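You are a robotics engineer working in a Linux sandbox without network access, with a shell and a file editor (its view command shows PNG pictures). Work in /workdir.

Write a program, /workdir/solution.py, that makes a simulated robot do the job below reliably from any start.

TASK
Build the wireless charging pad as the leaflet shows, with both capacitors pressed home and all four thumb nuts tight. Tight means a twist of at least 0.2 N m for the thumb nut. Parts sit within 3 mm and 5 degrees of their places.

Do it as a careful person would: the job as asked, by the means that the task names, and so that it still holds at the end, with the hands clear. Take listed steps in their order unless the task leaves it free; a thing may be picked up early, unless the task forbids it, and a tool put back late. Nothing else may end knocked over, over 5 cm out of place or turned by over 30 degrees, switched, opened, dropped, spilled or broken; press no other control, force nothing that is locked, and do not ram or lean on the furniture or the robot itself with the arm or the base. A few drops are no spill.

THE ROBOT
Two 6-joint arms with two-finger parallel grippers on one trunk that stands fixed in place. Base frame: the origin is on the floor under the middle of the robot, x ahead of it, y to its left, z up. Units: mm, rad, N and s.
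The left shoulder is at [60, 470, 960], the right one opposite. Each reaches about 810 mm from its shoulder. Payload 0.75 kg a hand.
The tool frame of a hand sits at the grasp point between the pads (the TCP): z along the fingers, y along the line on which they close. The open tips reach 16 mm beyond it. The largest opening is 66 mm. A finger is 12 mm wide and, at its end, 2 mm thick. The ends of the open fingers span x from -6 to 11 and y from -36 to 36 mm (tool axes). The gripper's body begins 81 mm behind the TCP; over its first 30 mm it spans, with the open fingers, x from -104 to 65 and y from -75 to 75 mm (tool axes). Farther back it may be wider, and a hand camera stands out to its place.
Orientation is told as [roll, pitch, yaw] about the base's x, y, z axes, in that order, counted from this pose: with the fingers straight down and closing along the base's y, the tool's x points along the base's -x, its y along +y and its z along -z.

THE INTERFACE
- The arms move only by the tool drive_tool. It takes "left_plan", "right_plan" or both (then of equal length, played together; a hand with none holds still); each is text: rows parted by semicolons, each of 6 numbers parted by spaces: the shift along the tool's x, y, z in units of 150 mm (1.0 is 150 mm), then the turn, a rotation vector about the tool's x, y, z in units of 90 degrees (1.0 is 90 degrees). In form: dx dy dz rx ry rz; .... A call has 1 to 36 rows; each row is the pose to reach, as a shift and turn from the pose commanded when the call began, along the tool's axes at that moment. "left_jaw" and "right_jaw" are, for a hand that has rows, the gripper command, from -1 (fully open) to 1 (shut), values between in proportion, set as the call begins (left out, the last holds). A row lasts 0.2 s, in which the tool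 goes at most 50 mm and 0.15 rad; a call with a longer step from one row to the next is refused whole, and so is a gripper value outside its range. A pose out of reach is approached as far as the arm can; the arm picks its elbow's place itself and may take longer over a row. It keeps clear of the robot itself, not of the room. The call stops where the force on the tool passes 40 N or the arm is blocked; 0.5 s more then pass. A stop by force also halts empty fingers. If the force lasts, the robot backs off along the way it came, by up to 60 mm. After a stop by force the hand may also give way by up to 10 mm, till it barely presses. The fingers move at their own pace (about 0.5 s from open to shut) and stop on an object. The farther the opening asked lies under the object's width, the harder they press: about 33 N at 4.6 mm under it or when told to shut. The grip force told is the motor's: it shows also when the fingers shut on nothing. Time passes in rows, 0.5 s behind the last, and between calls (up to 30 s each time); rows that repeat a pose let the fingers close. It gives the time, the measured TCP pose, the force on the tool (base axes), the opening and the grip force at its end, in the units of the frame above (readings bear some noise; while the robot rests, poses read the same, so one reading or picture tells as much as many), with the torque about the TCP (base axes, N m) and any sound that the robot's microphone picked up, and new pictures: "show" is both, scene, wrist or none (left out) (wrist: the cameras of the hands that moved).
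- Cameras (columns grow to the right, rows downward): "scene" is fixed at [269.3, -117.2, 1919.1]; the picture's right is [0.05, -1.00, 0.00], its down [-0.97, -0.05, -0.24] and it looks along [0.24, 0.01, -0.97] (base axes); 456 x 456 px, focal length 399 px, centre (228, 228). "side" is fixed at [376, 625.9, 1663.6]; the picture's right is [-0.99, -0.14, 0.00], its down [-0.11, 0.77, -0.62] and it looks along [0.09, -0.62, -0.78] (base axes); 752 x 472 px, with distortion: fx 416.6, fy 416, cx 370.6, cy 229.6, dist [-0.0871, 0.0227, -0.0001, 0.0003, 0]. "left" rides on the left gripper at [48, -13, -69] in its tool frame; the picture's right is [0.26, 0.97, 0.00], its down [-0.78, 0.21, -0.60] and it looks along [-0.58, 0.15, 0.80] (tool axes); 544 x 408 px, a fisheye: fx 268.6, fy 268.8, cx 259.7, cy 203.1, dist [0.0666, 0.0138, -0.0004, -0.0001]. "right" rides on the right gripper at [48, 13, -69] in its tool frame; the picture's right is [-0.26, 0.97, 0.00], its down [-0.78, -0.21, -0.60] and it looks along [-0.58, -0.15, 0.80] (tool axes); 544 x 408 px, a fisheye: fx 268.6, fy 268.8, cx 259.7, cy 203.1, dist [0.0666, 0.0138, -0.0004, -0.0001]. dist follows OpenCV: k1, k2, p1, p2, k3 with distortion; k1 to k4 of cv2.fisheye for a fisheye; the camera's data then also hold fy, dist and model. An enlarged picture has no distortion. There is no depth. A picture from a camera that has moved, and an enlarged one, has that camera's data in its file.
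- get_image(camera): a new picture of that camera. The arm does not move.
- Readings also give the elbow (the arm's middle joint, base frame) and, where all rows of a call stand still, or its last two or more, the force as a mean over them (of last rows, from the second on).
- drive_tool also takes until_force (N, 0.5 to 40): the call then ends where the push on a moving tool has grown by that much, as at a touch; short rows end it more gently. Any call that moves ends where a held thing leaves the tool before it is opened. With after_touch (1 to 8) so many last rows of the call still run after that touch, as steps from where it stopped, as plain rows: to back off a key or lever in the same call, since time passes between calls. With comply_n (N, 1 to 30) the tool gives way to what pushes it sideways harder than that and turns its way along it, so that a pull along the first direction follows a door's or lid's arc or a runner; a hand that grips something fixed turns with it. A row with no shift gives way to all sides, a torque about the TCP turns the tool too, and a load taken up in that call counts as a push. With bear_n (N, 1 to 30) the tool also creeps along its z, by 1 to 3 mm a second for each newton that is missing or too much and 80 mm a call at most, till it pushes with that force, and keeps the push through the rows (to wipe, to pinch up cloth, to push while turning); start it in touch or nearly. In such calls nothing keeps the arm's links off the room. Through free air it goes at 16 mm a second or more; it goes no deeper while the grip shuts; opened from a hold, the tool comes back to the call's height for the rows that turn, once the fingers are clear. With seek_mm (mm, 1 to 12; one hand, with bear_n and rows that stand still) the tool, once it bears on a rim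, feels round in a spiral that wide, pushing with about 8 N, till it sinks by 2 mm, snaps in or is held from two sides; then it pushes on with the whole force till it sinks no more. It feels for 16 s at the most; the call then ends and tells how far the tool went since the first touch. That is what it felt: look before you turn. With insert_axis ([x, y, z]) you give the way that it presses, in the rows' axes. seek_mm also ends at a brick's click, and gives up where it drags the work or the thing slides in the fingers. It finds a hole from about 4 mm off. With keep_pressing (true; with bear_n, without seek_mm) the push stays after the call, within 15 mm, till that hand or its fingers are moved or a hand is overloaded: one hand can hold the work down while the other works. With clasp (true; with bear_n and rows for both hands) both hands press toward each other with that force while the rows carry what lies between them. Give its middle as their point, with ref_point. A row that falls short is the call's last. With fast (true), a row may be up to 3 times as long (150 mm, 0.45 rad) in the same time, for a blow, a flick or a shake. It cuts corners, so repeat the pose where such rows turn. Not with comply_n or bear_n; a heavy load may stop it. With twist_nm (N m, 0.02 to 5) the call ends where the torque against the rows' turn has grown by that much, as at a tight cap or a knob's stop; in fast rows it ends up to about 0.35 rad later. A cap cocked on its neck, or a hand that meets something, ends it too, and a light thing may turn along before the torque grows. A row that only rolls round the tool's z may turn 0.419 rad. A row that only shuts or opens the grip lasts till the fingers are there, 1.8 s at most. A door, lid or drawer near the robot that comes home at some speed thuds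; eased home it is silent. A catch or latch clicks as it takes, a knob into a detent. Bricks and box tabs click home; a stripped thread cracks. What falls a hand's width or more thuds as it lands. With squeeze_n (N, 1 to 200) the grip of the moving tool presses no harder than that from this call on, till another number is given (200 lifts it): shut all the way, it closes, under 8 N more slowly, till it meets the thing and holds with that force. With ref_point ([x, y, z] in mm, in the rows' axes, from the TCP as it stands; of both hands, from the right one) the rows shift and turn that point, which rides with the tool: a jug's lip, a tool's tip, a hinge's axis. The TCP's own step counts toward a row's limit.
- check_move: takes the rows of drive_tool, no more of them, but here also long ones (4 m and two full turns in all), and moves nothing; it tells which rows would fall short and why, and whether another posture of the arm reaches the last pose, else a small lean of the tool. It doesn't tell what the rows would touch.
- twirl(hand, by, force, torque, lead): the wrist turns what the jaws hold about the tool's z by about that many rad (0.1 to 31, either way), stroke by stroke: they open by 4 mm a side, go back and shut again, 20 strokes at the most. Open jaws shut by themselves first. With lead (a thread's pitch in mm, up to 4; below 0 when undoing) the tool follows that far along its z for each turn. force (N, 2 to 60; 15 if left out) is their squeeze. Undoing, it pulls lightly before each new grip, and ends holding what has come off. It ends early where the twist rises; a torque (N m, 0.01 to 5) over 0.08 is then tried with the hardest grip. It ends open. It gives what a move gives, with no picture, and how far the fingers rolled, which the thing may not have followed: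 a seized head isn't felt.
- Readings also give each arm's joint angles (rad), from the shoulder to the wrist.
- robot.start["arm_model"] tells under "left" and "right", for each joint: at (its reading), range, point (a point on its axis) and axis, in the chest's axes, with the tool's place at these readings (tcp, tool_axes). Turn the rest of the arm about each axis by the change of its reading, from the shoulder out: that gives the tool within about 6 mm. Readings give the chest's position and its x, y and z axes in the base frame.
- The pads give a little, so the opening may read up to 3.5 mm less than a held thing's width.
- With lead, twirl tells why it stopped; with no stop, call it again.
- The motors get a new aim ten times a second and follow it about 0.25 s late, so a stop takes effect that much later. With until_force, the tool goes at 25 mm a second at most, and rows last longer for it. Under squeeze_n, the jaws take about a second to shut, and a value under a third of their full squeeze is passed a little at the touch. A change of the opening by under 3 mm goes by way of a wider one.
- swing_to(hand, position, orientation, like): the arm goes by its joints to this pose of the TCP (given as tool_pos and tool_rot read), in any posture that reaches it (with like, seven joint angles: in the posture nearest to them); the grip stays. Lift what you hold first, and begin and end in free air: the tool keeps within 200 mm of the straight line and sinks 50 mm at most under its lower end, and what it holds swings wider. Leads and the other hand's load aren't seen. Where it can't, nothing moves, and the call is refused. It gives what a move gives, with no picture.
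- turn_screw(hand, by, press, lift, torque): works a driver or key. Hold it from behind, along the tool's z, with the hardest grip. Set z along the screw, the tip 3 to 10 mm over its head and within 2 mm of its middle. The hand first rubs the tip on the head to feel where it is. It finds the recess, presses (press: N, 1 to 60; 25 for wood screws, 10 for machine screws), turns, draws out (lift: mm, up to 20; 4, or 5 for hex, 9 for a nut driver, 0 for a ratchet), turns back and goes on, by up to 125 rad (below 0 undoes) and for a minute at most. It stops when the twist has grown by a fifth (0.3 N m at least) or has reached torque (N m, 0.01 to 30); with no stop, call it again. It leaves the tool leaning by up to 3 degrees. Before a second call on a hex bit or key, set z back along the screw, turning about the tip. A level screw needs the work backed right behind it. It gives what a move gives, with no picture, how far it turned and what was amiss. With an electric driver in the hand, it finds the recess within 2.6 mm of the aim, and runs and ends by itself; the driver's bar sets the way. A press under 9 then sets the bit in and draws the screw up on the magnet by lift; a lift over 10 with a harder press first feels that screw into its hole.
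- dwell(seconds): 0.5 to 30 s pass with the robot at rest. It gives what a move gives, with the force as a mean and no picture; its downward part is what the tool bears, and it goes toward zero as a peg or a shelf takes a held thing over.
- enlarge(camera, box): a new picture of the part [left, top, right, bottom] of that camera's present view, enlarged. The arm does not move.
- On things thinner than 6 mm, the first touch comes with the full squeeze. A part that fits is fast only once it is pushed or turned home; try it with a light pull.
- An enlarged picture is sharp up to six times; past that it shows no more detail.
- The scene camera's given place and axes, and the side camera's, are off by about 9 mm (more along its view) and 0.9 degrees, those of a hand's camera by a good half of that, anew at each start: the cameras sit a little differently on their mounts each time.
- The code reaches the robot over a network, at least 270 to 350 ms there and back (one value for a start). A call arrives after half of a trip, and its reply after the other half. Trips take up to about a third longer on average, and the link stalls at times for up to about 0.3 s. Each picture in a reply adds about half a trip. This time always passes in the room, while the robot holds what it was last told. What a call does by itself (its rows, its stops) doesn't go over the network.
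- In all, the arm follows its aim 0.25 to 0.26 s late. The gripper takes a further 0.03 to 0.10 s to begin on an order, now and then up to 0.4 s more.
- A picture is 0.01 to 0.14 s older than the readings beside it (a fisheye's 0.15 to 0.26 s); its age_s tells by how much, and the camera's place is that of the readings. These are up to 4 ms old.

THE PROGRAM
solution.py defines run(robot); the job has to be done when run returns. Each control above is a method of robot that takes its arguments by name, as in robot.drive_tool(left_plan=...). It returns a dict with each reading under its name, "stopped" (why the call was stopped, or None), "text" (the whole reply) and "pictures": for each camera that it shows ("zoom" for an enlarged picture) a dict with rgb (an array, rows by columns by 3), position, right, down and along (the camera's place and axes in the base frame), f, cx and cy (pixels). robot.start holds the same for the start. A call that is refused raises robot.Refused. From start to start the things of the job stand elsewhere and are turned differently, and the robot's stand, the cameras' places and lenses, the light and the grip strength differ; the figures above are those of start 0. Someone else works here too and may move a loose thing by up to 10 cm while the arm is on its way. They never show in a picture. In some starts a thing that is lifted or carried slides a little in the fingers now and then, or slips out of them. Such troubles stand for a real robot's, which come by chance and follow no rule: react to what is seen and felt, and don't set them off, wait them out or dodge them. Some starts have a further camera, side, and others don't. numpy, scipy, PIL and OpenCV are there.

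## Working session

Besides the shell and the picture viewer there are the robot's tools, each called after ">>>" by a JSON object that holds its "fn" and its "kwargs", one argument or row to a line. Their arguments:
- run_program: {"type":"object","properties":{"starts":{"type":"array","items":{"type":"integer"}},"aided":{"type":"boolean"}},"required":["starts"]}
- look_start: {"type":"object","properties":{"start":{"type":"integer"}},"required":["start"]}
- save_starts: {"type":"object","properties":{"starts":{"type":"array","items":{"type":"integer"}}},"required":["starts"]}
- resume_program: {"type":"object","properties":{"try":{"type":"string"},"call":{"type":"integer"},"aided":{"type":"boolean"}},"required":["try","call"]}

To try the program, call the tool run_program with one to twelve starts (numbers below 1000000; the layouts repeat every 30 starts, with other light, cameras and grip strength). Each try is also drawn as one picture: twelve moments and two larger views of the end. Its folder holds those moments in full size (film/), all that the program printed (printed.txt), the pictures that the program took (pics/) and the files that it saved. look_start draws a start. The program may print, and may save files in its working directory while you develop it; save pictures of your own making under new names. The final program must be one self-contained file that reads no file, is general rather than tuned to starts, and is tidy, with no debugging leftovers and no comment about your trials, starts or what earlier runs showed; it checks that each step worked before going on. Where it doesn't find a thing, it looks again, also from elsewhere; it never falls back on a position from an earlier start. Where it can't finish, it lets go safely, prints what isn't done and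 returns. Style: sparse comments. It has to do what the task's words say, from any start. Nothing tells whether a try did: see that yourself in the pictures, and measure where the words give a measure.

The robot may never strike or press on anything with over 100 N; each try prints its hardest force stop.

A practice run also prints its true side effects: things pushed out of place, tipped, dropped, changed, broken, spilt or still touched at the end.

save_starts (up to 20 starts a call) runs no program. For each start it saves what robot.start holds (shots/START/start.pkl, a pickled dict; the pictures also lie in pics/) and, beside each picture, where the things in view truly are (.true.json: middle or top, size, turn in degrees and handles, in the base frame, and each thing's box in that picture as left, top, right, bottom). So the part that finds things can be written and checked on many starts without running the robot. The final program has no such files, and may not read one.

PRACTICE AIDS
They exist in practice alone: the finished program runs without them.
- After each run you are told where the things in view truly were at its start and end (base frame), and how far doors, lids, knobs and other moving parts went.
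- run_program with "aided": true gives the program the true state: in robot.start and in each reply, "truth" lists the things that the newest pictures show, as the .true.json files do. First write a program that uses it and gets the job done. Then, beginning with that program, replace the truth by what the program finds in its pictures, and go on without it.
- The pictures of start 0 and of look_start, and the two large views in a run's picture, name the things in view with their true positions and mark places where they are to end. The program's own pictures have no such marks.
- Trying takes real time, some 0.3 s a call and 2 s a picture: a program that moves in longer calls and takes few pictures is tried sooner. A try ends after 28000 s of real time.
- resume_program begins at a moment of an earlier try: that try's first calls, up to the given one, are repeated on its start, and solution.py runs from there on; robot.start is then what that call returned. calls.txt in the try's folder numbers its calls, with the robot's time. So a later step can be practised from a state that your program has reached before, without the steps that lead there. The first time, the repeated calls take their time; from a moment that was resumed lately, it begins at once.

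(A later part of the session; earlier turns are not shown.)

```bash
cd /workdir && cat src/55_bench.py src/60_job.py src/dev.py
```

```text
# ---------------------------------------------------------------- what is where

class Bench:
    def __init__(self):
        self.base, self.fixtures, self.parts = None, {}, []
        self.lost = self.just_found = False

    def move_base(self, T):
        self.base = T
        for part in self.parts:
            if part.seat is not None:
                part.pose = T @ part.seat

    def loose(self, kind=None):
        return [part for part in self.parts if part.seat is None and kind in (None, part.kind)]

    def free_seats(self, kind):
        taken = [part.seat for part in self.parts if part.kind is kind and part.seat is not None]
        return [seat for seat in kind.seats if all(gap(seat, other) > 10 for other in taken)]

    def complete(self, kind):
        return not self.free_seats(kind) and (kind is not NUT or all(part.tight for part in self.parts if part.kind is NUT))

    def shapes(self, *without):
        """All that is known, as (shape, pose), but for the given parts or shapes."""
        known = [(shape, T) for shape, T in [*self.fixtures.items(), (BASE, self.base)] if shape not in without and T is not None]
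        return known + [(part.kind.shape, part.pose) for part in self.parts if part not in without]

    def assembly(self, view):
        """The base with what stands firm on it as one shape, and the view with all else in it."""
        firm = [part for part in self.parts if part.seat is not None and part.kind not in (BAR, NUT)]
        solids = [s for part in firm for s in placed(part.seat, part.kind.shape.solids) if s[0] != 'tint']
        view = view.among((HANDLE if shape is COVER.shape else shape, T) for shape, T in self.shapes(BASE, *firm))
        view.veiled = any(part.kind is COVER and gap(part.pose, self.base) < 120 for part in self.parts)
        return Shape(BASE.solids + solids) if solids else BASE, view

    def relief(self, *without):
        return Relief(self.fixtures[TABLE][:3, 3]).plus(self.shapes(*without))

    def surfaces(self):
        """The relief of what parts may be set down on."""
        return self.relief(BACKDROP, STAND, *[part for part in self.parts if part.seat is None or part.kind is not COVER])

    def lane_to(self, goal):
        """The shapes that the base's plate sweeps on its way to the goal."""
        plate = Shape([block('plate', (-90, 138), (-90, 90), (0, 1))], 100.)
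        return [(plate, nudged(self.base, t * difference(goal, self.base))) for t in np.linspace(0, 1, 12)]

    def work_place(self):
        """Where both arms best reach the base: at the front of the lane between the trays."""
        table = self.fixtures[TABLE]
        yaw = yaw_of(inv(table) @ self.base)
        corners = apply(flat(0, 0, 0, yaw), PLATE_CORNERS)
        rims = [apply(inv(table) @ self.fixtures[tray], tray.corners)[:, 1] for tray in TRAYS]
        low, high = rims[1].max() - corners[:, 1].min(), rims[0].min() - corners[:, 1].max()
        origin, margin = apply(inv(table), (WORK_X, 0, BENCH)), min(14., (high - low) / 2)
        x = max(origin[0], FRONT_EDGE - np.sort(corners[:, 0])[:2].mean() - OVERHANG)
        return table @ flat(x, min(max(origin[1], low + margin), high - margin), PLATE, yaw)

    def next_carry(self, arms, kind):
        """The next part to take, how to hold it where it is and where it goes, and the seat if it goes to one."""
        parts, seats, relief = self.loose(kind), self.free_seats(kind), self.relief()
        picks = [self.ways_to_take(arms, part) for part in parts]
        goals = Ways(arms, relief, kind, [self.base @ seat for seat in seats])
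        costs, carry = plan_routes(kind, picks, goals, None, None)
        if costs[linear_sum_assignment(costs)].max() > 2 * REGRASP:
            spots = [lambda p: sum(stretch(arm, p) for arm in arms)]
            if kind in (BAR, CAPACITOR):
                spots += [lambda p, arm=arm: stretch(arm, p, 380.) + np.abs(p[:, 1] - self.base[1, 3]) / 300 for arm in arms]
            places, prices = parking_places(relief, self.surfaces(), kind, spots, 4)
            costs, carry = plan_routes(kind, picks, goals, Ways(arms, relief, kind, places), prices)
        first = costs - 50 * np.array([[gap(part.pose, self.base @ flat(24, 0, 0)) < 115] for part in parts])
        part, seat = min(zip(*linear_sum_assignment(costs)), key=lambda pair: first[pair])
        log('routes', kind.name, costs[linear_sum_assignment(costs)])
        if costs[part, seat] >= NEVER:
            return parts[part], None, None, None
        take, leave, seated = carry(part, seat)
        return parts[part], take, leave, seats[seat] if seated else None

    def ways_to_take(self, arms, part):
        """The jaws may also close on a light part askew, and turn it as they do."""
        skews = np.array([0, -8, 8, -16, 16] if part.kind in (BAR, CAPACITOR) else [0])
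        ways = Ways(arms, self.relief(part), part.kind, [nudged(part.pose, np.r_[0, 0, 0, 0, 0, a * DEG]) for a in skews])
        ways.cost += np.where((ways.gap < 4) & (skews[:, None, None] != 0), NEVER, np.abs(skews[:, None, None]) * .22)
        for tool in part.misses:
            tools = ways.places[0, ways.turn] @ part.kind.grasps
            ways.cost += 1.5 * (np.abs(tools[..., :3, :3] - tool[:3, :3]).max((-1, -2)) < .2)
        return ways

    def carry_aside(self, arms, part, keep_free=()):
        """How to take a part and set it down on a free spot nearby."""
        pick, relief = self.ways_to_take(arms, part), self.relief().plus(keep_free)
        spots = [lambda p, arm=arm: stretch(arm, p) + np.linalg.norm(p - part.pose[:3, 3], axis=1) / 250 for arm in arms]
        places, prices = parking_places(relief, self.surfaces(), part.kind, spots, 3)
        stops = Ways(arms, relief, part.kind, places)
        upset = 1 - np.abs(places[:, 2, 2])
        total = pick.cost.min(0) + part.kind.costs + stops.cost + (prices + 3 * upset)[:, None, None]
        if total.min(initial=NEVER) >= NEVER:
            return None, None
        stop, *by = np.unravel_index(total.argmin(), total.shape)
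        return pick.best(*by), stops.hold(stop, *by)

    def best_stroke(self, arms, nut):
        """The arm, and the tool's poses on the base, that turn a nut farthest at a go with the least strain."""
        relief, step, best = self.relief(nut), 7.5 * DEG, (-NEVER, None, None)
        spins = nut.seat @ np.array([flat(0, 0, 0, -k * step) for k in range(48)])
        for lean in steps_to(42, 3) * DEG:
            grasp, width, _ = pinches(ALONG_Y, NUT.widths[0], (4.5 - 3 * abs(lean),), [lean], [(0, 0, 2)])[0]
            tools = self.base @ spins @ grasp
            room = crowding(relief, tools, np.full(48, width + 4))[0]
            for arm in arms:
                costs = np.tile(strain(arm, tools) + room, 2)
                for first, count in itertools.product(range(48), range(6, 26)):
                    merit = 4 * np.log(count) - costs[first:first + count].max() - 3 * abs(lean)
                    if merit > best[0]:
                        best = merit, arm, np.roll(spins @ grasp, -first, 0)[:count]
        if best[0] < -NEVER / 2:
            raise Trouble('a thumb nut is out of reach')
        return best[1:]

    def in_the_way(self, lane, margin):
        relief = Relief(self.fixtures[TABLE][:3, 3]).plus(lane)
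        return [part for part in self.loose() if relief.under(apply(part.pose, part.kind.shape.points), margin).max() > BENCH]


# ---------------------------------------------------------------- moving about and looking

HEADROOM, TALLEST = 18., 50.
SURVEY = [(-190, 30), (-160, 230), (-30, 230), (120, 250), (140, 440), (-10, 440), (-160, 440)]
ROUND_THE_BASE = [(0, .45, 0, 260), (-.9, 0, 0, 220), (-.5, .3, -.25, 230), (0, 0, 0, 190), (.7, .3, .25, 230), (1.3, 0, 0, 260)]


def outward(arm):
    return np.sign(SHOULDER[arm.side][1])


def bearing(arm, point):
    x, y = point[:2] - SHOULDER[arm.side][:2]
    return np.arctan2(y, x)


def looking_at(arm, point, distance, turn=0., lean=0., cant=0., high=.33):
    """A pose from which the hand's camera sees the point, so high over the picture's middle."""
    heading = bearing(arm, point)
    for extra in np.arange(0, .7, .05):
        T = pose(R=rot_exp(rot_z(heading) @ (0, -extra, 0))) @ tool_at((0, 0, 0), heading + turn, lean, cant)
        T = shifted(T, point - apply(T @ arm.mount, unit(np.array([0, -high, 1])) * distance))
        if arm.joints_for(T)[2] > .6:
            break
    return within_reach(arm.side, T)


def view_from(arm):
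    view = View(arm.picture, arm.tool @ arm.mount, [(fingers(arm.width), arm.tool)], arm.gain)
    view.arm, view.joints = arm, arm.q
    return view


def corrected(view):
    """The view as the arm's latest calibration has it."""
    arm, view = view.arm, copy.copy(view)
    tool = arm.root @ fk(arm.side, view.joints + arm.offset)
    view.camera, view.others, view.gain = tool @ arm.mount, [(view.others[0][0], tool)], np.float32(arm.gain)
    return view


def level_base(T):
    return flat(*T[:2, 3], BENCH + PLATE, yaw_of(T))


def roughly(view, shape, T, steps):
    """Of the pose nudged by each of some steps, the one that suits the view best."""
    outline, poses = Outline(view, shape, T, 120, True), [nudged(T, step) for step in steps]
    return poses[outline.scores(poses, 3.).argmax()] if len(outline) > 8 else T


def level_steps(shift, step, turn):
    return np.insert(grid(steps_to(shift, step), steps_to(shift, step), steps_to(turn, 4) * DEG), [2, 2, 2], 0, 1)


class Scout:
    """Takes the hands over the bench, and finds out what is on it."""

    def __init__(self, robot):
        self.robot, self.bench = robot, Bench()
        self.arms = [Arm(robot, side) for side in SHOULDER]

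    def fly(self, arm, goal, grip=None, **options):
        """Goes up, over everything and down."""
        side, cloud = arm.side, hand_points(66.)
        if grip:
            cloud = np.vstack([cloud, apply(grip.held, grip.part.kind.shape.points[::3])])
        poses = np.array([arm.tool] + way(side, arm.tool, goal, 34.))
        room = (cloud @ poses[:, 2, :3].T + poses[:, 2, 3]).min(0) - BENCH - TALLEST
        if self.bench.fixtures:
            room = np.minimum(room, self.bench.relief(grip and grip.part).clearance(poses, cloud, 12))
        rows = np.arange(len(poses))
        heights = (poses[:, 2, 3] + np.maximum(HEADROOM - room, 0) - 12 * np.abs(rows[:, None] - rows)).max(1)
        over = [within_reach(side, raised(T, z - T[2, 3])) for T, z in zip(poses, heights)]
        arm.follow(way(side, arm.tool, over[0], 30.) + over[1:] + way(side, over[-1], goal, 20.), **options)

    def park(self, arm):
        if not arm.parked:
            self.fly(arm, tool_at((300, 450 * outward(arm), 1000)))
            arm.parked = True

    def visit(self, arm, goal, grip=None, **options):
        """Goes to the goal and takes a picture."""
        for other in self.arms:
            if other is not arm:
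                self.park(other)
        self.fly(arm, goal, grip, look=True, **options)
        if not alike(arm.tool, goal, 20., .12):
            arm.synced = False
            raise Trouble('the %s arm did not arrive' % arm.side)
        return view_from(arm)

    def look_from(self, arm, T):
        if self.bench.fixtures:
            T = within_reach(arm.side, raised(T, max(25 - self.bench.relief().clearance([T], hand_points(66.), 15)[0], 0)))
        return self.visit(arm, T, jaw=66.)

    def survey(self, arm, centre, scatter=0.):
        views = []
        for x, y in SURVEY + np.random.normal(0, scatter, (len(SURVEY), 2)):
            point = np.array([centre[0] + x, centre[1] + y * outward(arm), BENCH + PLATE])
            views.append(self.look_from(arm, looking_at(arm, point, 310, -bearing(arm, point) - .25 * outward(arm), high=.5)))
        return views

    def sight_base(self, arm):
        """Finds the fingers and the bare base from high up."""
        for x, y in [(490, 0), (520, 60), (520, -60), (440, 0)]:
            self.look_from(arm, looking_at(arm, np.array([x, y, BENCH]), 370, .5 * outward(arm)))
            arm.fingers = find_fingers(arm, [arm.picture, self.robot.start['pictures'][arm.side]])
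            arm.mount = inv(arm.fingers.pose) @ arm.told_mount
            view = view_from(arm)
            fit = find_base(view, (x, y), 200, np.arange(0, 360, 4) * DEG)
            log('first sight', arm.side, 'fingers', arm.fingers.support, fit and fit.support)
            if fit:
                return view, fit
        raise Trouble('the base was not found')

    def get_bearings(self):
        """Learns the arms' errors from the base and the trays, and finds all the parts."""
        bench, sightings, views, base = self.bench, [], [], None
        for count, arm in enumerate(self.arms, 1):
            view, fit = self.sight_base(arm)
            sightings.append((arm, view, BASE, fit))
            base = calibrate(self.arms[:count], sightings, {BASE: level_base(fit.pose) if base is None else base})[BASE]
            for turn, lean, cant, distance in ROUND_THE_BASE:
                view = self.look_from(arm, looking_at(arm, apply(base, (10, 0, 0)), distance, turn * outward(arm), lean, cant * outward(arm)))
                fit = find_base(view, base[:2, 3], 40, yaw_of(base) + steps_to(6, 3) * DEG)
                log('sight', fit and fit.support, fit and difference(fit.pose, base) * K)
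                if fit:
                    sightings.append((arm, view, BASE, fit))
                    base = calibrate(self.arms[:count], sightings, {BASE: base})[BASE]
            own = [corrected(view).among([(BASE, base)]) for seer, view, _, _ in sightings if seer is arm]
            if len(own) < 6:
                raise Trouble('the base did not stay where it was')
            arm.gain = white_balance(own, base)
            views += self.survey(arm, apply(base, (24, 0, 0)))
        views = [corrected(view).among([(BASE, base)]) for view in views]
        fixtures = find_fixtures(views, base[:2, 3])
        for view in views:
            tray = min(TRAYS, key=lambda tray: norm(apply(fixtures[tray], tray.balls[0, :3]) - view.eye))
            fit = Fit([view.among([(TABLE, fixtures[TABLE])])], tray, fixtures[tray], belief(20, 20, 20, .1, .1, .1), 6.)
            if fit.support > .4 and fit.count > 120:
                sightings.append((view.arm, view, tray, fit))
        fixtures.update(calibrate(self.arms, sightings, {BASE: base, **{tray: fixtures[tray] for tray in TRAYS}}))
        bench.base, bench.fixtures = fixtures.pop(BASE), {**fixtures, BACKDROP: fixtures[TABLE], STAND: np.eye(4)}
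        views = [corrected(view) for view in views]
        for kind in (COIL, COVER, CAPACITOR, NUT, SPACER, BAR):
            self.detect(views, kind, fixtures[TABLE][:2, 3], (260, 600))

    def detect(self, views, kind, centre, half):
        """Adds the missing parts of a kind that the views show in an area."""
        bench = self.bench
        keep_out = Relief(bench.fixtures[TABLE][:3, 3]).plus([(BACKDROP, bench.fixtures[BACKDROP])])
        views, relief = [view.among(bench.shapes()) for view in views], bench.relief(BACKDROP, STAND, *bench.loose())
        known = [part for part in bench.parts if part.kind is kind]
        fits = find_parts(views, kind, len(kind.seats) - len(known), centre, half, relief, keep_out, known)
        log('found', kind.name, *['%.2f/%.2f %s' % (fit.support, fit.merit, where(fit.pose)) for fit in fits])
        [snap('found', fit, kind, fit.pose, []) for fit in fits]  # dev
        found = [Part(kind, fit.pose, fit.flat) for fit in fits]
        bench.parts += found
        return found

    def search(self, kind):
        table = self.bench.fixtures[TABLE][:2, 3]
        self.detect([view for arm in self.arms for view in self.survey(arm, table, 25.)], kind, table, (260, 600))

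    def look_round(self, point):
        arm = min(self.arms, key=lambda arm: norm(point - SHOULDER[arm.side]))
        return [self.look_from(arm, looking_at(arm, point, 260, turn, high=.4)) for turn in (-.8, 0, .8)]

    def find_again(self, part, views=None):
        """Looks round the place at which a part was last known."""
        self.bench.parts.remove(part)
        point = np.r_[part.pose[:2, 3], BENCH + PLATE]
        for found in self.detect(views or self.look_round(point), part.kind, point, 140):
            found.fresh = True

    def refit(self, part, views):
        """Brings a loose part's pose up to date from close by. False if it isn't there."""
        kind = part.kind
        views = [view.among(self.bench.shapes(part)) for view in views]
        prior = belief(5, 5, .3, .004, .004, .3) if part.flat else belief(3, 3, 2, .08, .08, .1)
        rough = roughly(views[0], kind.shape, part.pose, level_steps(9, 1.5, 0 if kind.round and part.pose[2, 2] > .9 else 12))
        fit = max((Fit(views, kind.shape, T, prior, 5., doubtful=True) for T in (part.pose, rough)), key=lambda fit: fit.support)
        log('refit', kind.name, '%.2f' % fit.support, fit.count, part.flat, difference(kind.nearest(fit.pose, part.pose), part.pose) * K)
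        snap('refit', fit, kind, part.pose, views, flat=part.flat)
        there, part.fresh = fit.support > (.3 if part.fresh else .48), False
        if there:
            part.pose = tidy(kind, fit.pose)
        return there

    def fit_base(self, view):
        """The base as the view shows it."""
        bench, prior = self.bench, belief(2, 2, 1, .005, .005, .02)
        shape, view = bench.assembly(view)
        fit = Fit([view], shape, bench.base, prior, 5.)
        if fit.support < .5 and fit.count > 60:
            other = Fit([view], shape, roughly(view, shape, bench.base, level_steps(15, 1.5, 8)), prior, 5.)
            fit = other if other.support > fit.support + .1 else fit
        log('base %.2f' % fit.support, fit.count, difference(fit.pose, bench.base) * K)
        snap('base', fit, None, bench.base, [view], firm=[(p.kind.name, p.seat) for p in bench.parts if p.seat is not None])
        if fit.count > 60 and fit.support > .35:
            bench.move_base(level_base(fit.pose))
            return fit.pose
        if fit.count > 60 and fit.support < .25 and not bench.just_found:
            bench.lost = True
            raise Trouble('the base is not where it was')
        return bench.base

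    def find_base_again(self):
        bench = self.bench
        arm = min(self.arms, key=lambda arm: norm(bench.base[:3, 3] - SHOULDER[arm.side]))
        shape, view = bench.assembly(self.look_from(arm, looking_at(arm, apply(bench.base, (24, 0, 0)), 350, np.random.uniform(-.8, .8))))
        starts = [roughly(view, shape, nudged(bench.base, turn), level_steps(110, 4, 0)) for turn in level_steps(0, 1, 36)]
        fit = max((Fit([view], shape, T, belief(20, 20, 3, .02, .02, .2)) for T in starts + [bench.base]), key=lambda fit: fit.support)
        log('base again %.2f' % fit.support, fit.count, difference(fit.pose, bench.base) * K)
        if fit.support < .35:
            raise Trouble('the base was not found')
        bench.move_base(level_base(fit.pose))
        bench.lost, bench.just_found = False, True
import pickle, time, sys, os
np.set_printoptions(precision=2, suppress=True, linewidth=200)


class Spy:
    """Development wrapper: logs each call with its reply, pictures apart."""
    def __init__(self, robot):
        self.tag = None; self.r = robot; self.start = robot.start; self.Refused = robot.Refused; self.n = 0
        self.f = open('log.pkl', 'wb'); self.keep('start', {}, robot.start); self.t0 = time.time(); self.tag = None
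    def keep(self, name, kw, r):
        r = dict(r); P = {}
        for k, p in (r.get('pictures') or {}).items():
            P[k] = dict(p); P[k]['rgb'] = cv2.imencode('.jpg', p['rgb'][:, :, ::-1], [1, 97, cv2.IMWRITE_JPEG_SAMPLING_FACTOR, cv2.IMWRITE_JPEG_SAMPLING_FACTOR_444])[1]
        r['pictures'] = P
        pickle.dump(dict(n=self.n, name=name, kw=kw, r=r, tag=getattr(self, 'tag', None)), self.f); self.f.flush()
    def __getattr__(self, name):
        def call(**kw):
            r = getattr(self.r, name)(**kw); self.n += 1; self.keep(name, kw, r)
            if r.get('heard'): log('HEARD', r['heard'])
            return r
        return call


def load_log(path):
    out = []
    with open(path, 'rb') as f:
        while True:
            try: e = pickle.load(f)
            except Exception: return out
            out.append(e)


def pic_of(e, k):
    p = dict(e['r']['pictures'][k]); p['rgb'] = cv2.imdecode(p['rgb'], 1)[:, :, ::-1].copy(); return p


K = np.array([1, 1, 1, 57.3, 57.3, 57.3]); JOB = None; OUT = None; RESUME = None; LAST = None; STAGES = None; CAP = 1e9
def watch(job):
    global JOB, OUT
    JOB = job; OUT = open('out.txt', 'w', buffering=1); os.makedirs('snaps', exist_ok=True)
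def fmt(v):
    if isinstance(v, np.ndarray): return '[' + ' '.join('%.1f' % x for x in v.ravel()) + ']'
    return '%.2f' % v if isinstance(v, float) else str(v)
def log(*a):
    if JOB: print('%d t%.0f' % (JOB.robot.n, max(x.reply['time'] for x in JOB.arms)), *map(fmt, a), file=OUT)
def where(T): return '(%.0f,%.0f,%.0f t%.0f)' % (*T[:3, 3], tilt_of(T) / DEG)
def show(h):
    return '%s%s w%.0f l%.0f q%.2f g%.0f' % (h.arm.side[0], where(h.part), h.width, np.arccos(-h.tool[2, 2]) / DEG, h.arm.joints_for(h.tool)[2], (h.opening - h.width) / 2)
def pack(v):
    d = dict(v.__dict__); d.pop('arm', None); d['rgb'] = cv2.imencode('.jpg', v.rgb, [1, 98, cv2.IMWRITE_JPEG_SAMPLING_FACTOR, cv2.IMWRITE_JPEG_SAMPLING_FACTOR_444])[1]
    names = {id(getattr(x, 'shape', x)): k for k, x in NAMED().items()}
    d['others'] = [(names.get(id(s), ('fingers', abs(s.solids[0][1][1, 0, 1]) * 2)), T) for s, T in v.others]; return d
def snap(name, fit, kind, guess, views, **extra):
    if not JOB: return
    if views:
        with open('snaps/ctx.pkl', 'ab') as f: pickle.dump(dict(name=name, n=JOB.robot.n, kind=kind and kind.name, guess=guess, pose=fit.pose, support=fit.support, views=[pack(v) for v in views], **extra), f)
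    if not fit.outlines: return
    o = fit.outlines[0]; v = o.view; im = np.uint8(255 * (np.clip(v.rgb * v.gain, 0, 255) / 255.) ** .8)[:, :, ::-1]
    im = cv2.resize(im, None, fx=2, fy=2, interpolation=cv2.INTER_CUBIC); px = v.project(apply(fit.pose, o.points)); e, _ = o.errors(fit.pose)
    for p, m, x in zip(px, o.merit, e):
        cv2.circle(im, tuple(np.round(((p + .5) * 2 - .5) * 8).astype(int)), 6, (0, 255, 0) if m > 0 and abs(x) < .8 else (0, 200, 255) if m > 0 else (255, 0, 255), -1, cv2.LINE_AA, 3)
    if name != 'base':
        c = (px.min(0) + px.max(0)); h = max(int((px.max(0) - px.min(0)).max()) + 30, 90); im = cv2.getRectSubPix(im, (2 * h, 2 * h), tuple(map(float, c)))
    JOB.snaps = getattr(JOB, 'snaps', 0) + 1
    cv2.imwrite('snaps/%04d_%s_%d.jpg' % (JOB.robot.n, name, JOB.snaps), im, [1, 88])
class Pk(pickle.Pickler):
    def persistent_id(s, o):
        if isinstance(o, Spy): return 'robot'
        if isinstance(o, (Shape, Kind)):
            for k, v in NAMED().items():
                if v is o: return k
class Uk(pickle.Unpickler):
    def persistent_load(s, k): return s.robot if k == 'robot' else NAMED()[k]
def NAMED():
    return {'BASE': BASE, 'T0': TRAYS[0], 'T1': TRAYS[1], 'TABLE': TABLE, 'FLOOR': FLOOR, 'BACKDROP': BACKDROP, 'HANDLE': HANDLE, 'STAND': STAND, **{k.name: k for k in LEAFLET_ORDER}}
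def state_of(job):
    arms = [{k: v for k, v in a.__dict__.items() if k not in ('robot', 'reply', 'picture', 'fingers')} for a in job.arms]
    return dict(arms=arms, base=job.bench.base, fixtures=job.bench.fixtures, parts=[p.__dict__ for p in job.bench.parts], n=job.robot.n,
                extra={k: v for k, v in job.__dict__.items() if k not in ('robot', 'arms', 'bench', 'grip')})
def checkpoint(job):
    with open('snaps/state%04d.pkl' % job.robot.n, 'wb') as f: Pk(f).dump(state_of(job))
    log('CHECKPOINT')
def restore(job, path):
    u = Uk(open(path, 'rb')); u.robot = job.robot; s = u.load()
    for a, d in zip(job.arms, s['arms']): a.__dict__.update(d)
    job.bench.base, job.bench.fixtures = s['base'], s['fixtures']; job.bench.parts = []; job.__dict__.update(s['extra'])
    for d in s['parts']: p = Part(None, None); p.__dict__.update(d); job.bench.parts.append(p)
    job.robot.n = s['n']; return job
def resume(robot):
    if RESUME and robot.start['time'] > 0: return restore(Job(Spy(robot)), RESUME)
def stages(job):
    if not STAGES: return LEAFLET_ORDER
    return STAGES[int(abs(job.robot.start['left_tool_pos'][0]) * 10 + .5) % len(STAGES)]
def overdue(job): return max(x.reply['time'] for x in job.arms) > CAP
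```

```bash
cd /workdir && cat src/20_sight.py
```

```text
# ---------------------------------------------------------------- shapes

# Colour as the cameras show it, and how much its brightness varies.
LOOKS = {
    'ground': ((130, 160, 160), .3), 'plate': ((150, 150, 148), .5), 'black': ((35, 35, 35), .4),
    'ferrite': ((85, 83, 83), .35), 'white': ((235, 228, 212), .25), 'steel': ((165, 168, 165), .6),
    'gold': ((170, 120, 25), .4), 'red': ((185, 50, 45), .3), 'beige': ((222, 208, 155), .25),
    'copper': ((170, 90, 50), .3), 'hole': ((65, 62, 55), .4), 'eyelet': ((125, 122, 110), .3),
    'finger': ((48, 48, 47), .4), 'tint': ((105, 145, 150), .1), 'tray': ((125, 148, 180), .3),
    'mat': ((122, 160, 142), .2), 'pink': ((220, 168, 172), .3), 'floor': ((205, 190, 165), .7),
    'unknown': ((1, 1, 1), 99.)}
LOOK_INDEX = {name: k for k, name in enumerate(LOOKS)}
OPPONENT = np.array([[1 / 3, 1 / 3, 1 / 3], [1, -1, 0], [0, -1, 1]], np.float32)
LOOK_TONE = np.log(np.array([v[0] for v in LOOKS.values()]) + 12.) @ OPPONENT.T
LOOK_SPREAD = np.array([v[1] for v in LOOKS.values()])


def block(look, x, y, z, top=None):
    """A box between the given bounds; top gives other bounds in x and y for its upper face."""
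    def ring(x, y, z):
        return [[x[0], y[0], z], [x[1], y[0], z], [x[1], y[1], z], [x[0], y[1], z]]
    return look, np.array([ring(x, y, z[0]), ring(*(top or (x, y)), z[1])], float)


def rod(look, x, y, *levels, sides=20):
    """A round, convex solid through the given (radius, height) levels."""
    a = (np.arange(sides) + .5) * 2 * PI / sides
    grow = 2 / (1 + np.cos(PI / sides))
    return look, np.array([np.c_[x + grow * r * np.cos(a), y + grow * r * np.sin(a), np.full(sides, z)] for r, z in levels])


def disc(look, x, y, radius, z, sides=16):
    return rod(look, x, y, (radius, z - .01), (radius, z + .01), sides=sides)


def placed(T, solids):
    return [(look, apply(T, rings)) for look, rings in solids]


class Shape:
    """Convex solids, each a stack of rings, with sample points along their edges."""

    def __init__(self, solids, spacing=2.):
        self.solids = solids
        self.corners = np.vstack([rings.reshape(-1, 3) for _, rings in solids])
        self.radius = np.linalg.norm(self.corners, axis=1).max()
        self.planes, self.balls, edges, first = [], [], [], 0
        for index, (_, rings) in enumerate(solids):
            k, n = rings.shape[:2]
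            after, middle = np.roll(rings, -1, 1), rings.mean((0, 1))
            sides = np.cross(after[1:] - rings[:-1], rings[1:] - after[:-1]).reshape(-1, 3)
            ends = np.cross(rings - middle, after - middle).sum(1)[[0, -1]]
            on = np.vstack([(rings[:-1] + after[1:]).reshape(-1, 3) / 2, rings[[0, -1]].mean(1)])
            normals = unit(np.vstack([sides, ends]))
            normals *= np.sign(((on - middle) * normals).sum(1))[:, None]
            self.planes.append((normals, (normals * on).sum(1)))
            self.balls.append(np.r_[middle, np.linalg.norm(rings - middle, axis=2).max()])
            corner = first + np.arange(k * n).reshape(k, n)
            face = np.vstack([np.full(n, (k - 1) * n), np.arange((k - 1) * n).reshape(k - 1, n), np.full(n, (k - 1) * n + 1)])
            a, b = np.r_[corner.ravel(), corner[:-1].ravel()], np.r_[np.roll(corner, -1, 1).ravel(), corner[1:].ravel()]
            left, right = np.r_[face[:-1].ravel(), face[1:-1].ravel()], np.r_[face[1:].ravel(), np.roll(face[1:-1], 1, 1).ravel()]
            edges.append(np.c_[a, b, np.full(len(a), index), normals[left], normals[right]])
            first += k * n
        edges, self.balls = np.vstack(edges), np.array(self.balls)
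        self.looks = np.array([LOOK_INDEX[look] for look, _ in solids])
        ends = edges[:, :2].astype(int)
        length = np.linalg.norm(np.diff(self.corners[ends], axis=1)[:, 0], axis=1)
        count = np.where(length > .3, np.ceil(length / spacing / np.maximum(1, length / 60)), 0).astype(int)
        which = np.repeat(np.arange(len(edges)), count)
        self.ends, self.share = ends[which], np.concatenate([(np.arange(c) + .5) / c for c in count if c])[:, None]
        a, b = self.corners[self.ends[:, 0]], self.corners[self.ends[:, 1]]
        self.points, self.tangents = a + (b - a) * self.share, unit(b - a)
        self.owner, self.faces = edges[which, 2].astype(int), edges[which, 3:].reshape(-1, 2, 3)

    def hit(self, eye, rays, depth):
        """Yields, solid by solid, the rays that meet it sooner than their depth says, with its normals there. Updates the depths."""
        to = self.balls[:, :3] - eye
        near = to @ rays.T > np.sqrt(np.maximum((to ** 2).sum(1) - self.balls[:, 3] ** 2, 0))[:, None]
        near[(to ** 2).sum(1) < self.balls[:, 3] ** 2] = True
        for index in np.flatnonzero(near.any(1)):
            normals, offsets = self.planes[index]
            some = np.flatnonzero(near[index])
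            slope = normals @ rays[some].T + 1e-12
            t = (offsets - normals @ eye)[:, None] / slope
            entries = np.where(slope < 0, t, -np.inf)
            entry = entries.max(0)
            good = (entry < np.where(slope < 0, np.inf, t).min(0)) & (entry > 0) & (entry < depth[some])
            if good.any():
                depth[some[good]] = entry[good]
                yield index, some[good], normals[entries[:, good].argmax(0)]


# ---------------------------------------------------------------- pictures

def tone(rgb):
    """Brightness, red less green and blue less green, as logarithms."""
    return np.log(rgb + np.float32(12)) @ OPPONENT.T


class View:
    """A picture, the camera's pose, and the shapes (with their poses) that may hide things in it."""

    def __init__(self, picture, camera, others=(), gain=(1., 1., 1.)):
        self.rgb = cv2.GaussianBlur(np.ascontiguousarray(picture['rgb'], np.uint8), (0, 0), .6)
        self.camera, self.others, self.gain = camera, list(others), np.float32(gain)
        self.focal = np.array([picture['f'], picture.get('fy', picture['f'])], float)
        self.centre = np.array([picture['cx'], picture['cy']], float)
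        self.fisheye = picture.get('model') == 'fisheye'
        self.dist = np.r_[np.array(picture['dist'] if self.fisheye else [0.])[::-1], 1.]
        self.size, self.veiled = np.array(self.rgb.shape[1::-1]), False

    def among(self, shapes):
        view = copy.copy(self)
        view.others = self.others + list(shapes)
        return view

    @property
    def eye(self):
        return self.camera[:3, 3]

    def project(self, points):
        P = (points - self.eye) @ self.camera[:3, :3]
        r = np.hypot(P[..., 0], P[..., 1]) + 1e-9
        angle = np.minimum(np.arctan2(r, P[..., 2]), 1.5)
        out = angle * np.polyval(self.dist, angle ** 2) if self.fisheye else np.tan(angle)
        return P[..., :2] * (out / r)[..., None] * self.focal + self.centre

    def rays(self, pixels):
        p = (np.asarray(pixels, float) - self.centre) / self.focal
        r = np.hypot(p[..., 0], p[..., 1]) + 1e-9
        angles = np.linspace(0, 1.5, 400)
        angle = np.interp(r, angles * np.polyval(self.dist, angles ** 2), angles) if self.fisheye else np.arctan(r)
        return np.concatenate([p * (np.sin(angle) / r)[..., None], np.cos(angle)[..., None]], -1) @ self.camera[:3, :3].T

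    def inside(self, pixels, margin=3):
        return ((pixels > margin) & (pixels < self.size - 1 - margin)).all(-1) & (np.linalg.norm((pixels - self.centre) / self.focal, axis=-1) < 1.12)

    def sample(self, pixels):
        return cv2.remap(self.rgb, pixels.astype(np.float32), None, cv2.INTER_LINEAR, borderMode=cv2.BORDER_REPLICATE) * self.gain

    def colours(self, points, slack=6.):
        """The colours at a grid of points, and which of these are in the picture with nothing known before them."""
        pixels = self.project(points)
        low, high = (np.clip(v(pixels, (0, 1)), 0, self.size) for v in (np.min, np.max))
        step = 4. if (high - low).max() > 200 else 2.
        coarse = np.dstack(np.meshgrid(*(np.arange(a - step, b + 2 * step, step) for a, b in zip(low, high))))
        depth = np.minimum(self.cast(self.rays(coarse).reshape(-1, 3), self.others)[2], 9999).reshape(coarse.shape[:2])
        depth = cv2.remap(cv2.erode(np.float32(depth), np.ones((3, 3))), np.float32((pixels - low) / step + 1), None, cv2.INTER_NEAREST)
        return self.sample(pixels), self.inside(pixels) & (depth > np.linalg.norm(points - self.eye, axis=-1) - slack)

    def cast(self, rays, shapes):
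        """For each ray: which of the shapes it meets first, the solid, the distance, its look and how far that faces up."""
        n = len(rays)
        which, solid, depth = np.full(n, -1), np.full(n, -1), np.full(n, np.inf)
        look, facing = np.full(n, LOOK_INDEX['ground']), np.ones(n)
        middle = unit(rays.sum(0))
        cone = np.arccos(min((rays @ middle).min(initial=1), 1))
        for k, (shape, T) in enumerate(shapes):
            to = T[:3, 3] - self.eye
            if norm(to) > shape.radius and np.arccos(min(unit(to) @ middle, 1)) > cone + np.arcsin(shape.radius / norm(to)):
                continue
            for index, some, normals in shape.hit(apply(inv(T), self.eye), rays @ T[:3, :3], depth):
                which[some], solid[some], look[some], facing[some] = k, index, shape.looks[index], normals @ T[2, :3]
        return which, solid, depth, look, facing


class Outline:
    """The edges of a shape that a view should show, and the change of colour across each. Doubtful ones, between
    things of like colour, may go from light to dark either way; in the hand's shade any sharp step will do."""

    def __init__(self, view, shape, T, limit=700, doubtful=False):
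        self.view, self.shape = view, shape
        self.shaded = view.veiled or doubtful and norm(T[:3, 3] - view.eye) < 200
        sight = unit(shape.points - apply(inv(T), view.eye))
        front = np.einsum('nfk,nk->nf', shape.faces, sight) < 0
        crease = front.all(1) & ((shape.faces[:, 0] * shape.faces[:, 1]).sum(1) < .8)
        across = np.cross(shape.tangents, sight)
        some = np.flatnonzero((crease | (front[:, 0] != front[:, 1])) & (np.linalg.norm(across, axis=1) > .15))
        some = some[view.inside(view.project(apply(T, shape.points[some])))]
        points, across = apply(T, shape.points[some]), unit(across[some]) @ T[:3, :3].T
        distance = np.linalg.norm(points - view.eye, axis=1)
        offsets = np.array([-1, 1, -3, 3])[:, None, None] * across * (distance[:, None] * .8 / view.focal[0])
        rays = unit(points + offsets - view.eye).reshape(-1, 3)
        which, solid, depth, look, facing = (v.reshape(4, -1) for v in view.cast(rays, [(shape, T)] + view.others))
        seen = ((which[:2] == 0) & (solid[:2] == shape.owner[some])).any(0) & (depth[:2] > distance * .93).all(0)
        seen &= ~((which > 0) & (depth < distance * .97)).any(0)
        change = LOOK_TONE[look[1]] - LOOK_TONE[look[0]]
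        change[:, 0] += .35 * (np.maximum(facing[1], 0) - np.maximum(facing[0], 0))
        spread = np.where(look[0] == look[1], .22, np.hypot(LOOK_SPREAD[look[0]], LOOK_SPREAD[look[1]]))
        spread = np.c_[spread, np.full((len(some), 2), .09)]
        sure = np.linalg.norm(change / spread, axis=1) > 1.2
        plain = np.where(look[0] == look[1], sure & (LOOK_TONE[look[0], 0] > 4.3), sure | doubtful)
        keep = np.flatnonzero(seen & (plain | self.shaded) & (spread[:, 0] < 9))
        keep = keep[np.unique(np.linspace(0, len(keep) - 1, min(len(keep), limit)).astype(int))] if len(keep) else keep
        self.index, self.change, self.spread, self.sure = some[keep], change[keep], spread[keep], sure[keep]
        self.points, self.across = shape.points[self.index], across[keep] @ T[:3, :3]
        self.tangents, self.distance = shape.tangents[self.index], distance[keep]

    def __len__(self):
        return len(self.index)

    def agreement(self, before, after):
        found, wanted = tone(after) - tone(before), self.change / self.spread
        size = np.linalg.norm(wanted, axis=1) + 1e-6
        match = (found / self.spread * wanted).sum(-1) / size
        sure = np.clip(match / (.5 * size), 0, 1) * (match / (np.linalg.norm(found / self.spread, axis=-1) + 1e-6)) ** 2
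        if self.shaded:
            step = np.linalg.norm(after - before, axis=-1) / (6 + .07 * (after + before).mean(-1))
            return np.minimum(step, 1) * (.6 + .4 * sure * self.sure)
        if self.sure.all():
            return sure
        off_colour = ((found - self.change)[..., 1:] ** 2).sum(-1)
        return np.where(self.sure, sure, .7 * np.minimum(np.abs(found[..., 0]) / .15, 1) * np.exp(-off_colour / .012))

    def scores(self, poses, width=2.):
        """A quick, rough measure of how well each of many poses suits the picture."""
        view, poses = self.view, np.array(poses)
        span = self.across * (self.distance * width / view.focal[0])[:, None]
        colours = []
        for side in (-1, 1):
            points = (self.points + side * span) @ poses[:, :3, :3].transpose(0, 2, 1) + poses[:, None, :3, 3]
            colours.append(view.sample(view.project(points)))
        return self.agreement(*colours).mean(1)

    def search(self, T, reach):
        """Looks across each edge for the step in colour that suits it best."""
        view, points = self.view, apply(T, self.points)
        pixels = view.project(points)
        along = unit(view.project(points + .1 * self.tangents @ T[:3, :3].T) - pixels)
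        normal = along[:, ::-1] * (1, -1)
        normal *= np.sign(((view.project(points + .1 * self.across @ T[:3, :3].T) - pixels) * normal).sum(1))[:, None]
        steps = np.arange(-np.ceil(reach) - 2.5, np.ceil(reach) + 2.6, .5)
        line = pixels[:, None] + steps[:, None] * normal[:, None]
        colour = np.mean([view.sample(line + k * along[:, None]) for k in steps_to(1 + self.shaded, 1)], 0)
        slope = np.linalg.norm(colour[:, 2:] - colour[:, :-2], axis=2)
        before, here, after = slope[:, 2:-4], slope[:, 3:-3], slope[:, 4:-2]
        merit = self.agreement(colour[:, 1:-7].transpose(1, 0, 2), colour[:, 7:-1].transpose(1, 0, 2)).T
        merit *= (here >= before) & (here > after) & (here > 3 - self.shaded)
        if self.shaded:
            merit *= here > 1.5 * ndimage.minimum_filter1d(slope, 13, mode='nearest')[:, 3:-3]
        best = (merit * (1 + .2 * here / (here.max(1, keepdims=True) + 1)) / (1 + (steps[4:-4] / reach) ** 2)).argmax(1)
        pick = np.arange(len(best)), best
        fine = .25 * (after - before)[pick] / np.maximum((2 * here - before - after)[pick], 1e-6)
        self.normal, self.merit = normal, np.where(merit[pick] > .2, merit[pick], 0)
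        self.found = pixels + normal * (steps[4:-4][best] + np.clip(fine, -.25, .25))[:, None]

    def errors(self, T):
        """Each edge's distance from what was found, and its slope by a shift and a turn of the shape."""
        points = apply(T, self.points)
        pixels = self.view.project(points + .05 * np.vstack([np.zeros(3), np.eye(3)])[:, None])
        slope = ((pixels[1:] - pixels[0]) * self.normal).sum(2).T / .05
        return ((self.found - pixels[0]) * self.normal).sum(1), np.c_[slope, np.cross(points - T[:3, 3], slope)]


def grid(*axes):
    return np.array(list(itertools.product(*axes)), float)


def steps_to(limit, step):
    return np.arange(-(limit // step), limit // step + 1) * step


def belief(*spreads):
    """The weight of a guess at a pose that is good to the given shifts and turns."""
    return np.diag(1 / np.array(spreads, float) ** 2)


class Fit:
    """A shape's pose that suits the edges in some views; support is the share of them that was found."""

    def __init__(self, views, shape, guess, prior, reach=8., start=None, doubtful=False):
        T = guess if start is None else start
        self.pose, self.support, self.count, self.weight, self.outlines = T, 0., 0, prior, []
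        for reaches in ([reach, reach * .7, reach * .45], [3., 2., 2.]):
            outlines = [o for o in (Outline(view, shape, T, doubtful=doubtful) for view in views) if len(o)]
            if sum(map(len, outlines)) < 8:
                return
            for width in np.maximum(reaches, 2.):
                for outline in outlines:
                    outline.search(T, width)
                merit = np.concatenate([o.merit for o in outlines])
                for _ in range(3):
                    error, slope = (np.concatenate(v) for v in zip(*(o.errors(T) for o in outlines)))
                    trust = merit / (1 + (error / (.3 * width)) ** 2) ** 2
                    trust /= (1 + len(error) / 100) * (width / 4) ** 2
                    weight = slope.T @ (slope * trust[:, None]) + prior
                    T = nudged(T, np.linalg.solve(weight, slope.T @ (trust * error) - prior @ difference(T, guess)))
        self.pose, self.weight, self.outlines, self.count = T, weight, outlines, len(error)
        self.support = float(np.mean((merit > 0) * np.exp(-(error / 1.2) ** 2)))
```

```bash
cd /workdir; cat ed.py; cat o.sh; cat tw.py; grep -l twirl *.py old/*/*.py 2>/dev/null; ls runs | tr '\n' ' '
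```

```text
def sub(f,a,b,n=1):
    f='/workdir/src/'+f; s=open(f).read(); assert s.count(a)>=1,(f,a); assert n!=1 or s.count(a)==1,(f,a,s.count(a)); open(f,'w').write(s.replace(a,b))
def cut(f,a,b,new):
    f='/workdir/src/'+f; s=open(f).read(); assert s.count(a)==1,(f,a,s.count(a)); i=s.index(a); j=s.index(b,i) if b else len(s); open(f,'w').write(s[:i]+new+s[j:])
#!/bin/bash
# o.sh run start lo hi [grep -v pattern]
awk -v lo=$3 -v hi=$4 '$1>=lo && $1<=hi' runs/$(printf %03d $1)_start$2/out.txt | grep -v "CHECKPOINT" | grep -Ev "${5:-XXXX}" | sed -E 's/ t[0-9]+ / /; s/-0\.0/0/g; s/([ [])0\.0/\10/g; s/([ [-])0\./\1./g' | cut -c1-150
import re,sys
for s in sys.argv[2:]:
    cur=None
    for l in open(f'runs/{sys.argv[1]}_start{s}/out.txt'):
        w=l.split()
        if w[2]=='tighten': print('\n',s,w[0],*w[3:],end=': ')
        if w[2]=='turned': print('%d'%(100*float(w[w.index('twist')+1])),end=' '); g=w[-1]; 
        if w[2]=='nut': print('(h%s)'%w[7],end=' ')
        if w[2]=='shut' and cur=='back': print('| g%s'%w[-1],end=' ')
        if w[2]=='TROUBLE': print('TROUBLE',end=' ')
        if w[2] in('back','inspect'): cur=w[2]
e7.py
001_start0 004_start1 005_start1 005_start2 005_start3 006_start0 006_start26 006_start4 007_start19 007_start5 008_start19 008_start5 009_start17 009_start2 009_start3 009_start8 010_start0 010_start11 010_start13 010_start15 010_start16 010_start22 010_start24 010_start25 010_start26 010_start28 010_start6 010_start9 011_start14 011_start19 011_start2 011_start20 011_start23 011_start3 012_start14 012_start2 012_start3 013_start14 014_start0 014_start3 015_start0 015_start3 016_start0 016_start3 016_start7 017_start0 017_start3 018_start3 019_start0 019_start3 019_start7 020_start0 020_start19 020_start2 020_start3 020_start4 020_start7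 021_start0 021_start10 021_start15 021_start16 021_start19 021_start2 021_start3 021_start4 021_start6 021_start7 021_start8 021_start9 022_start16 
```

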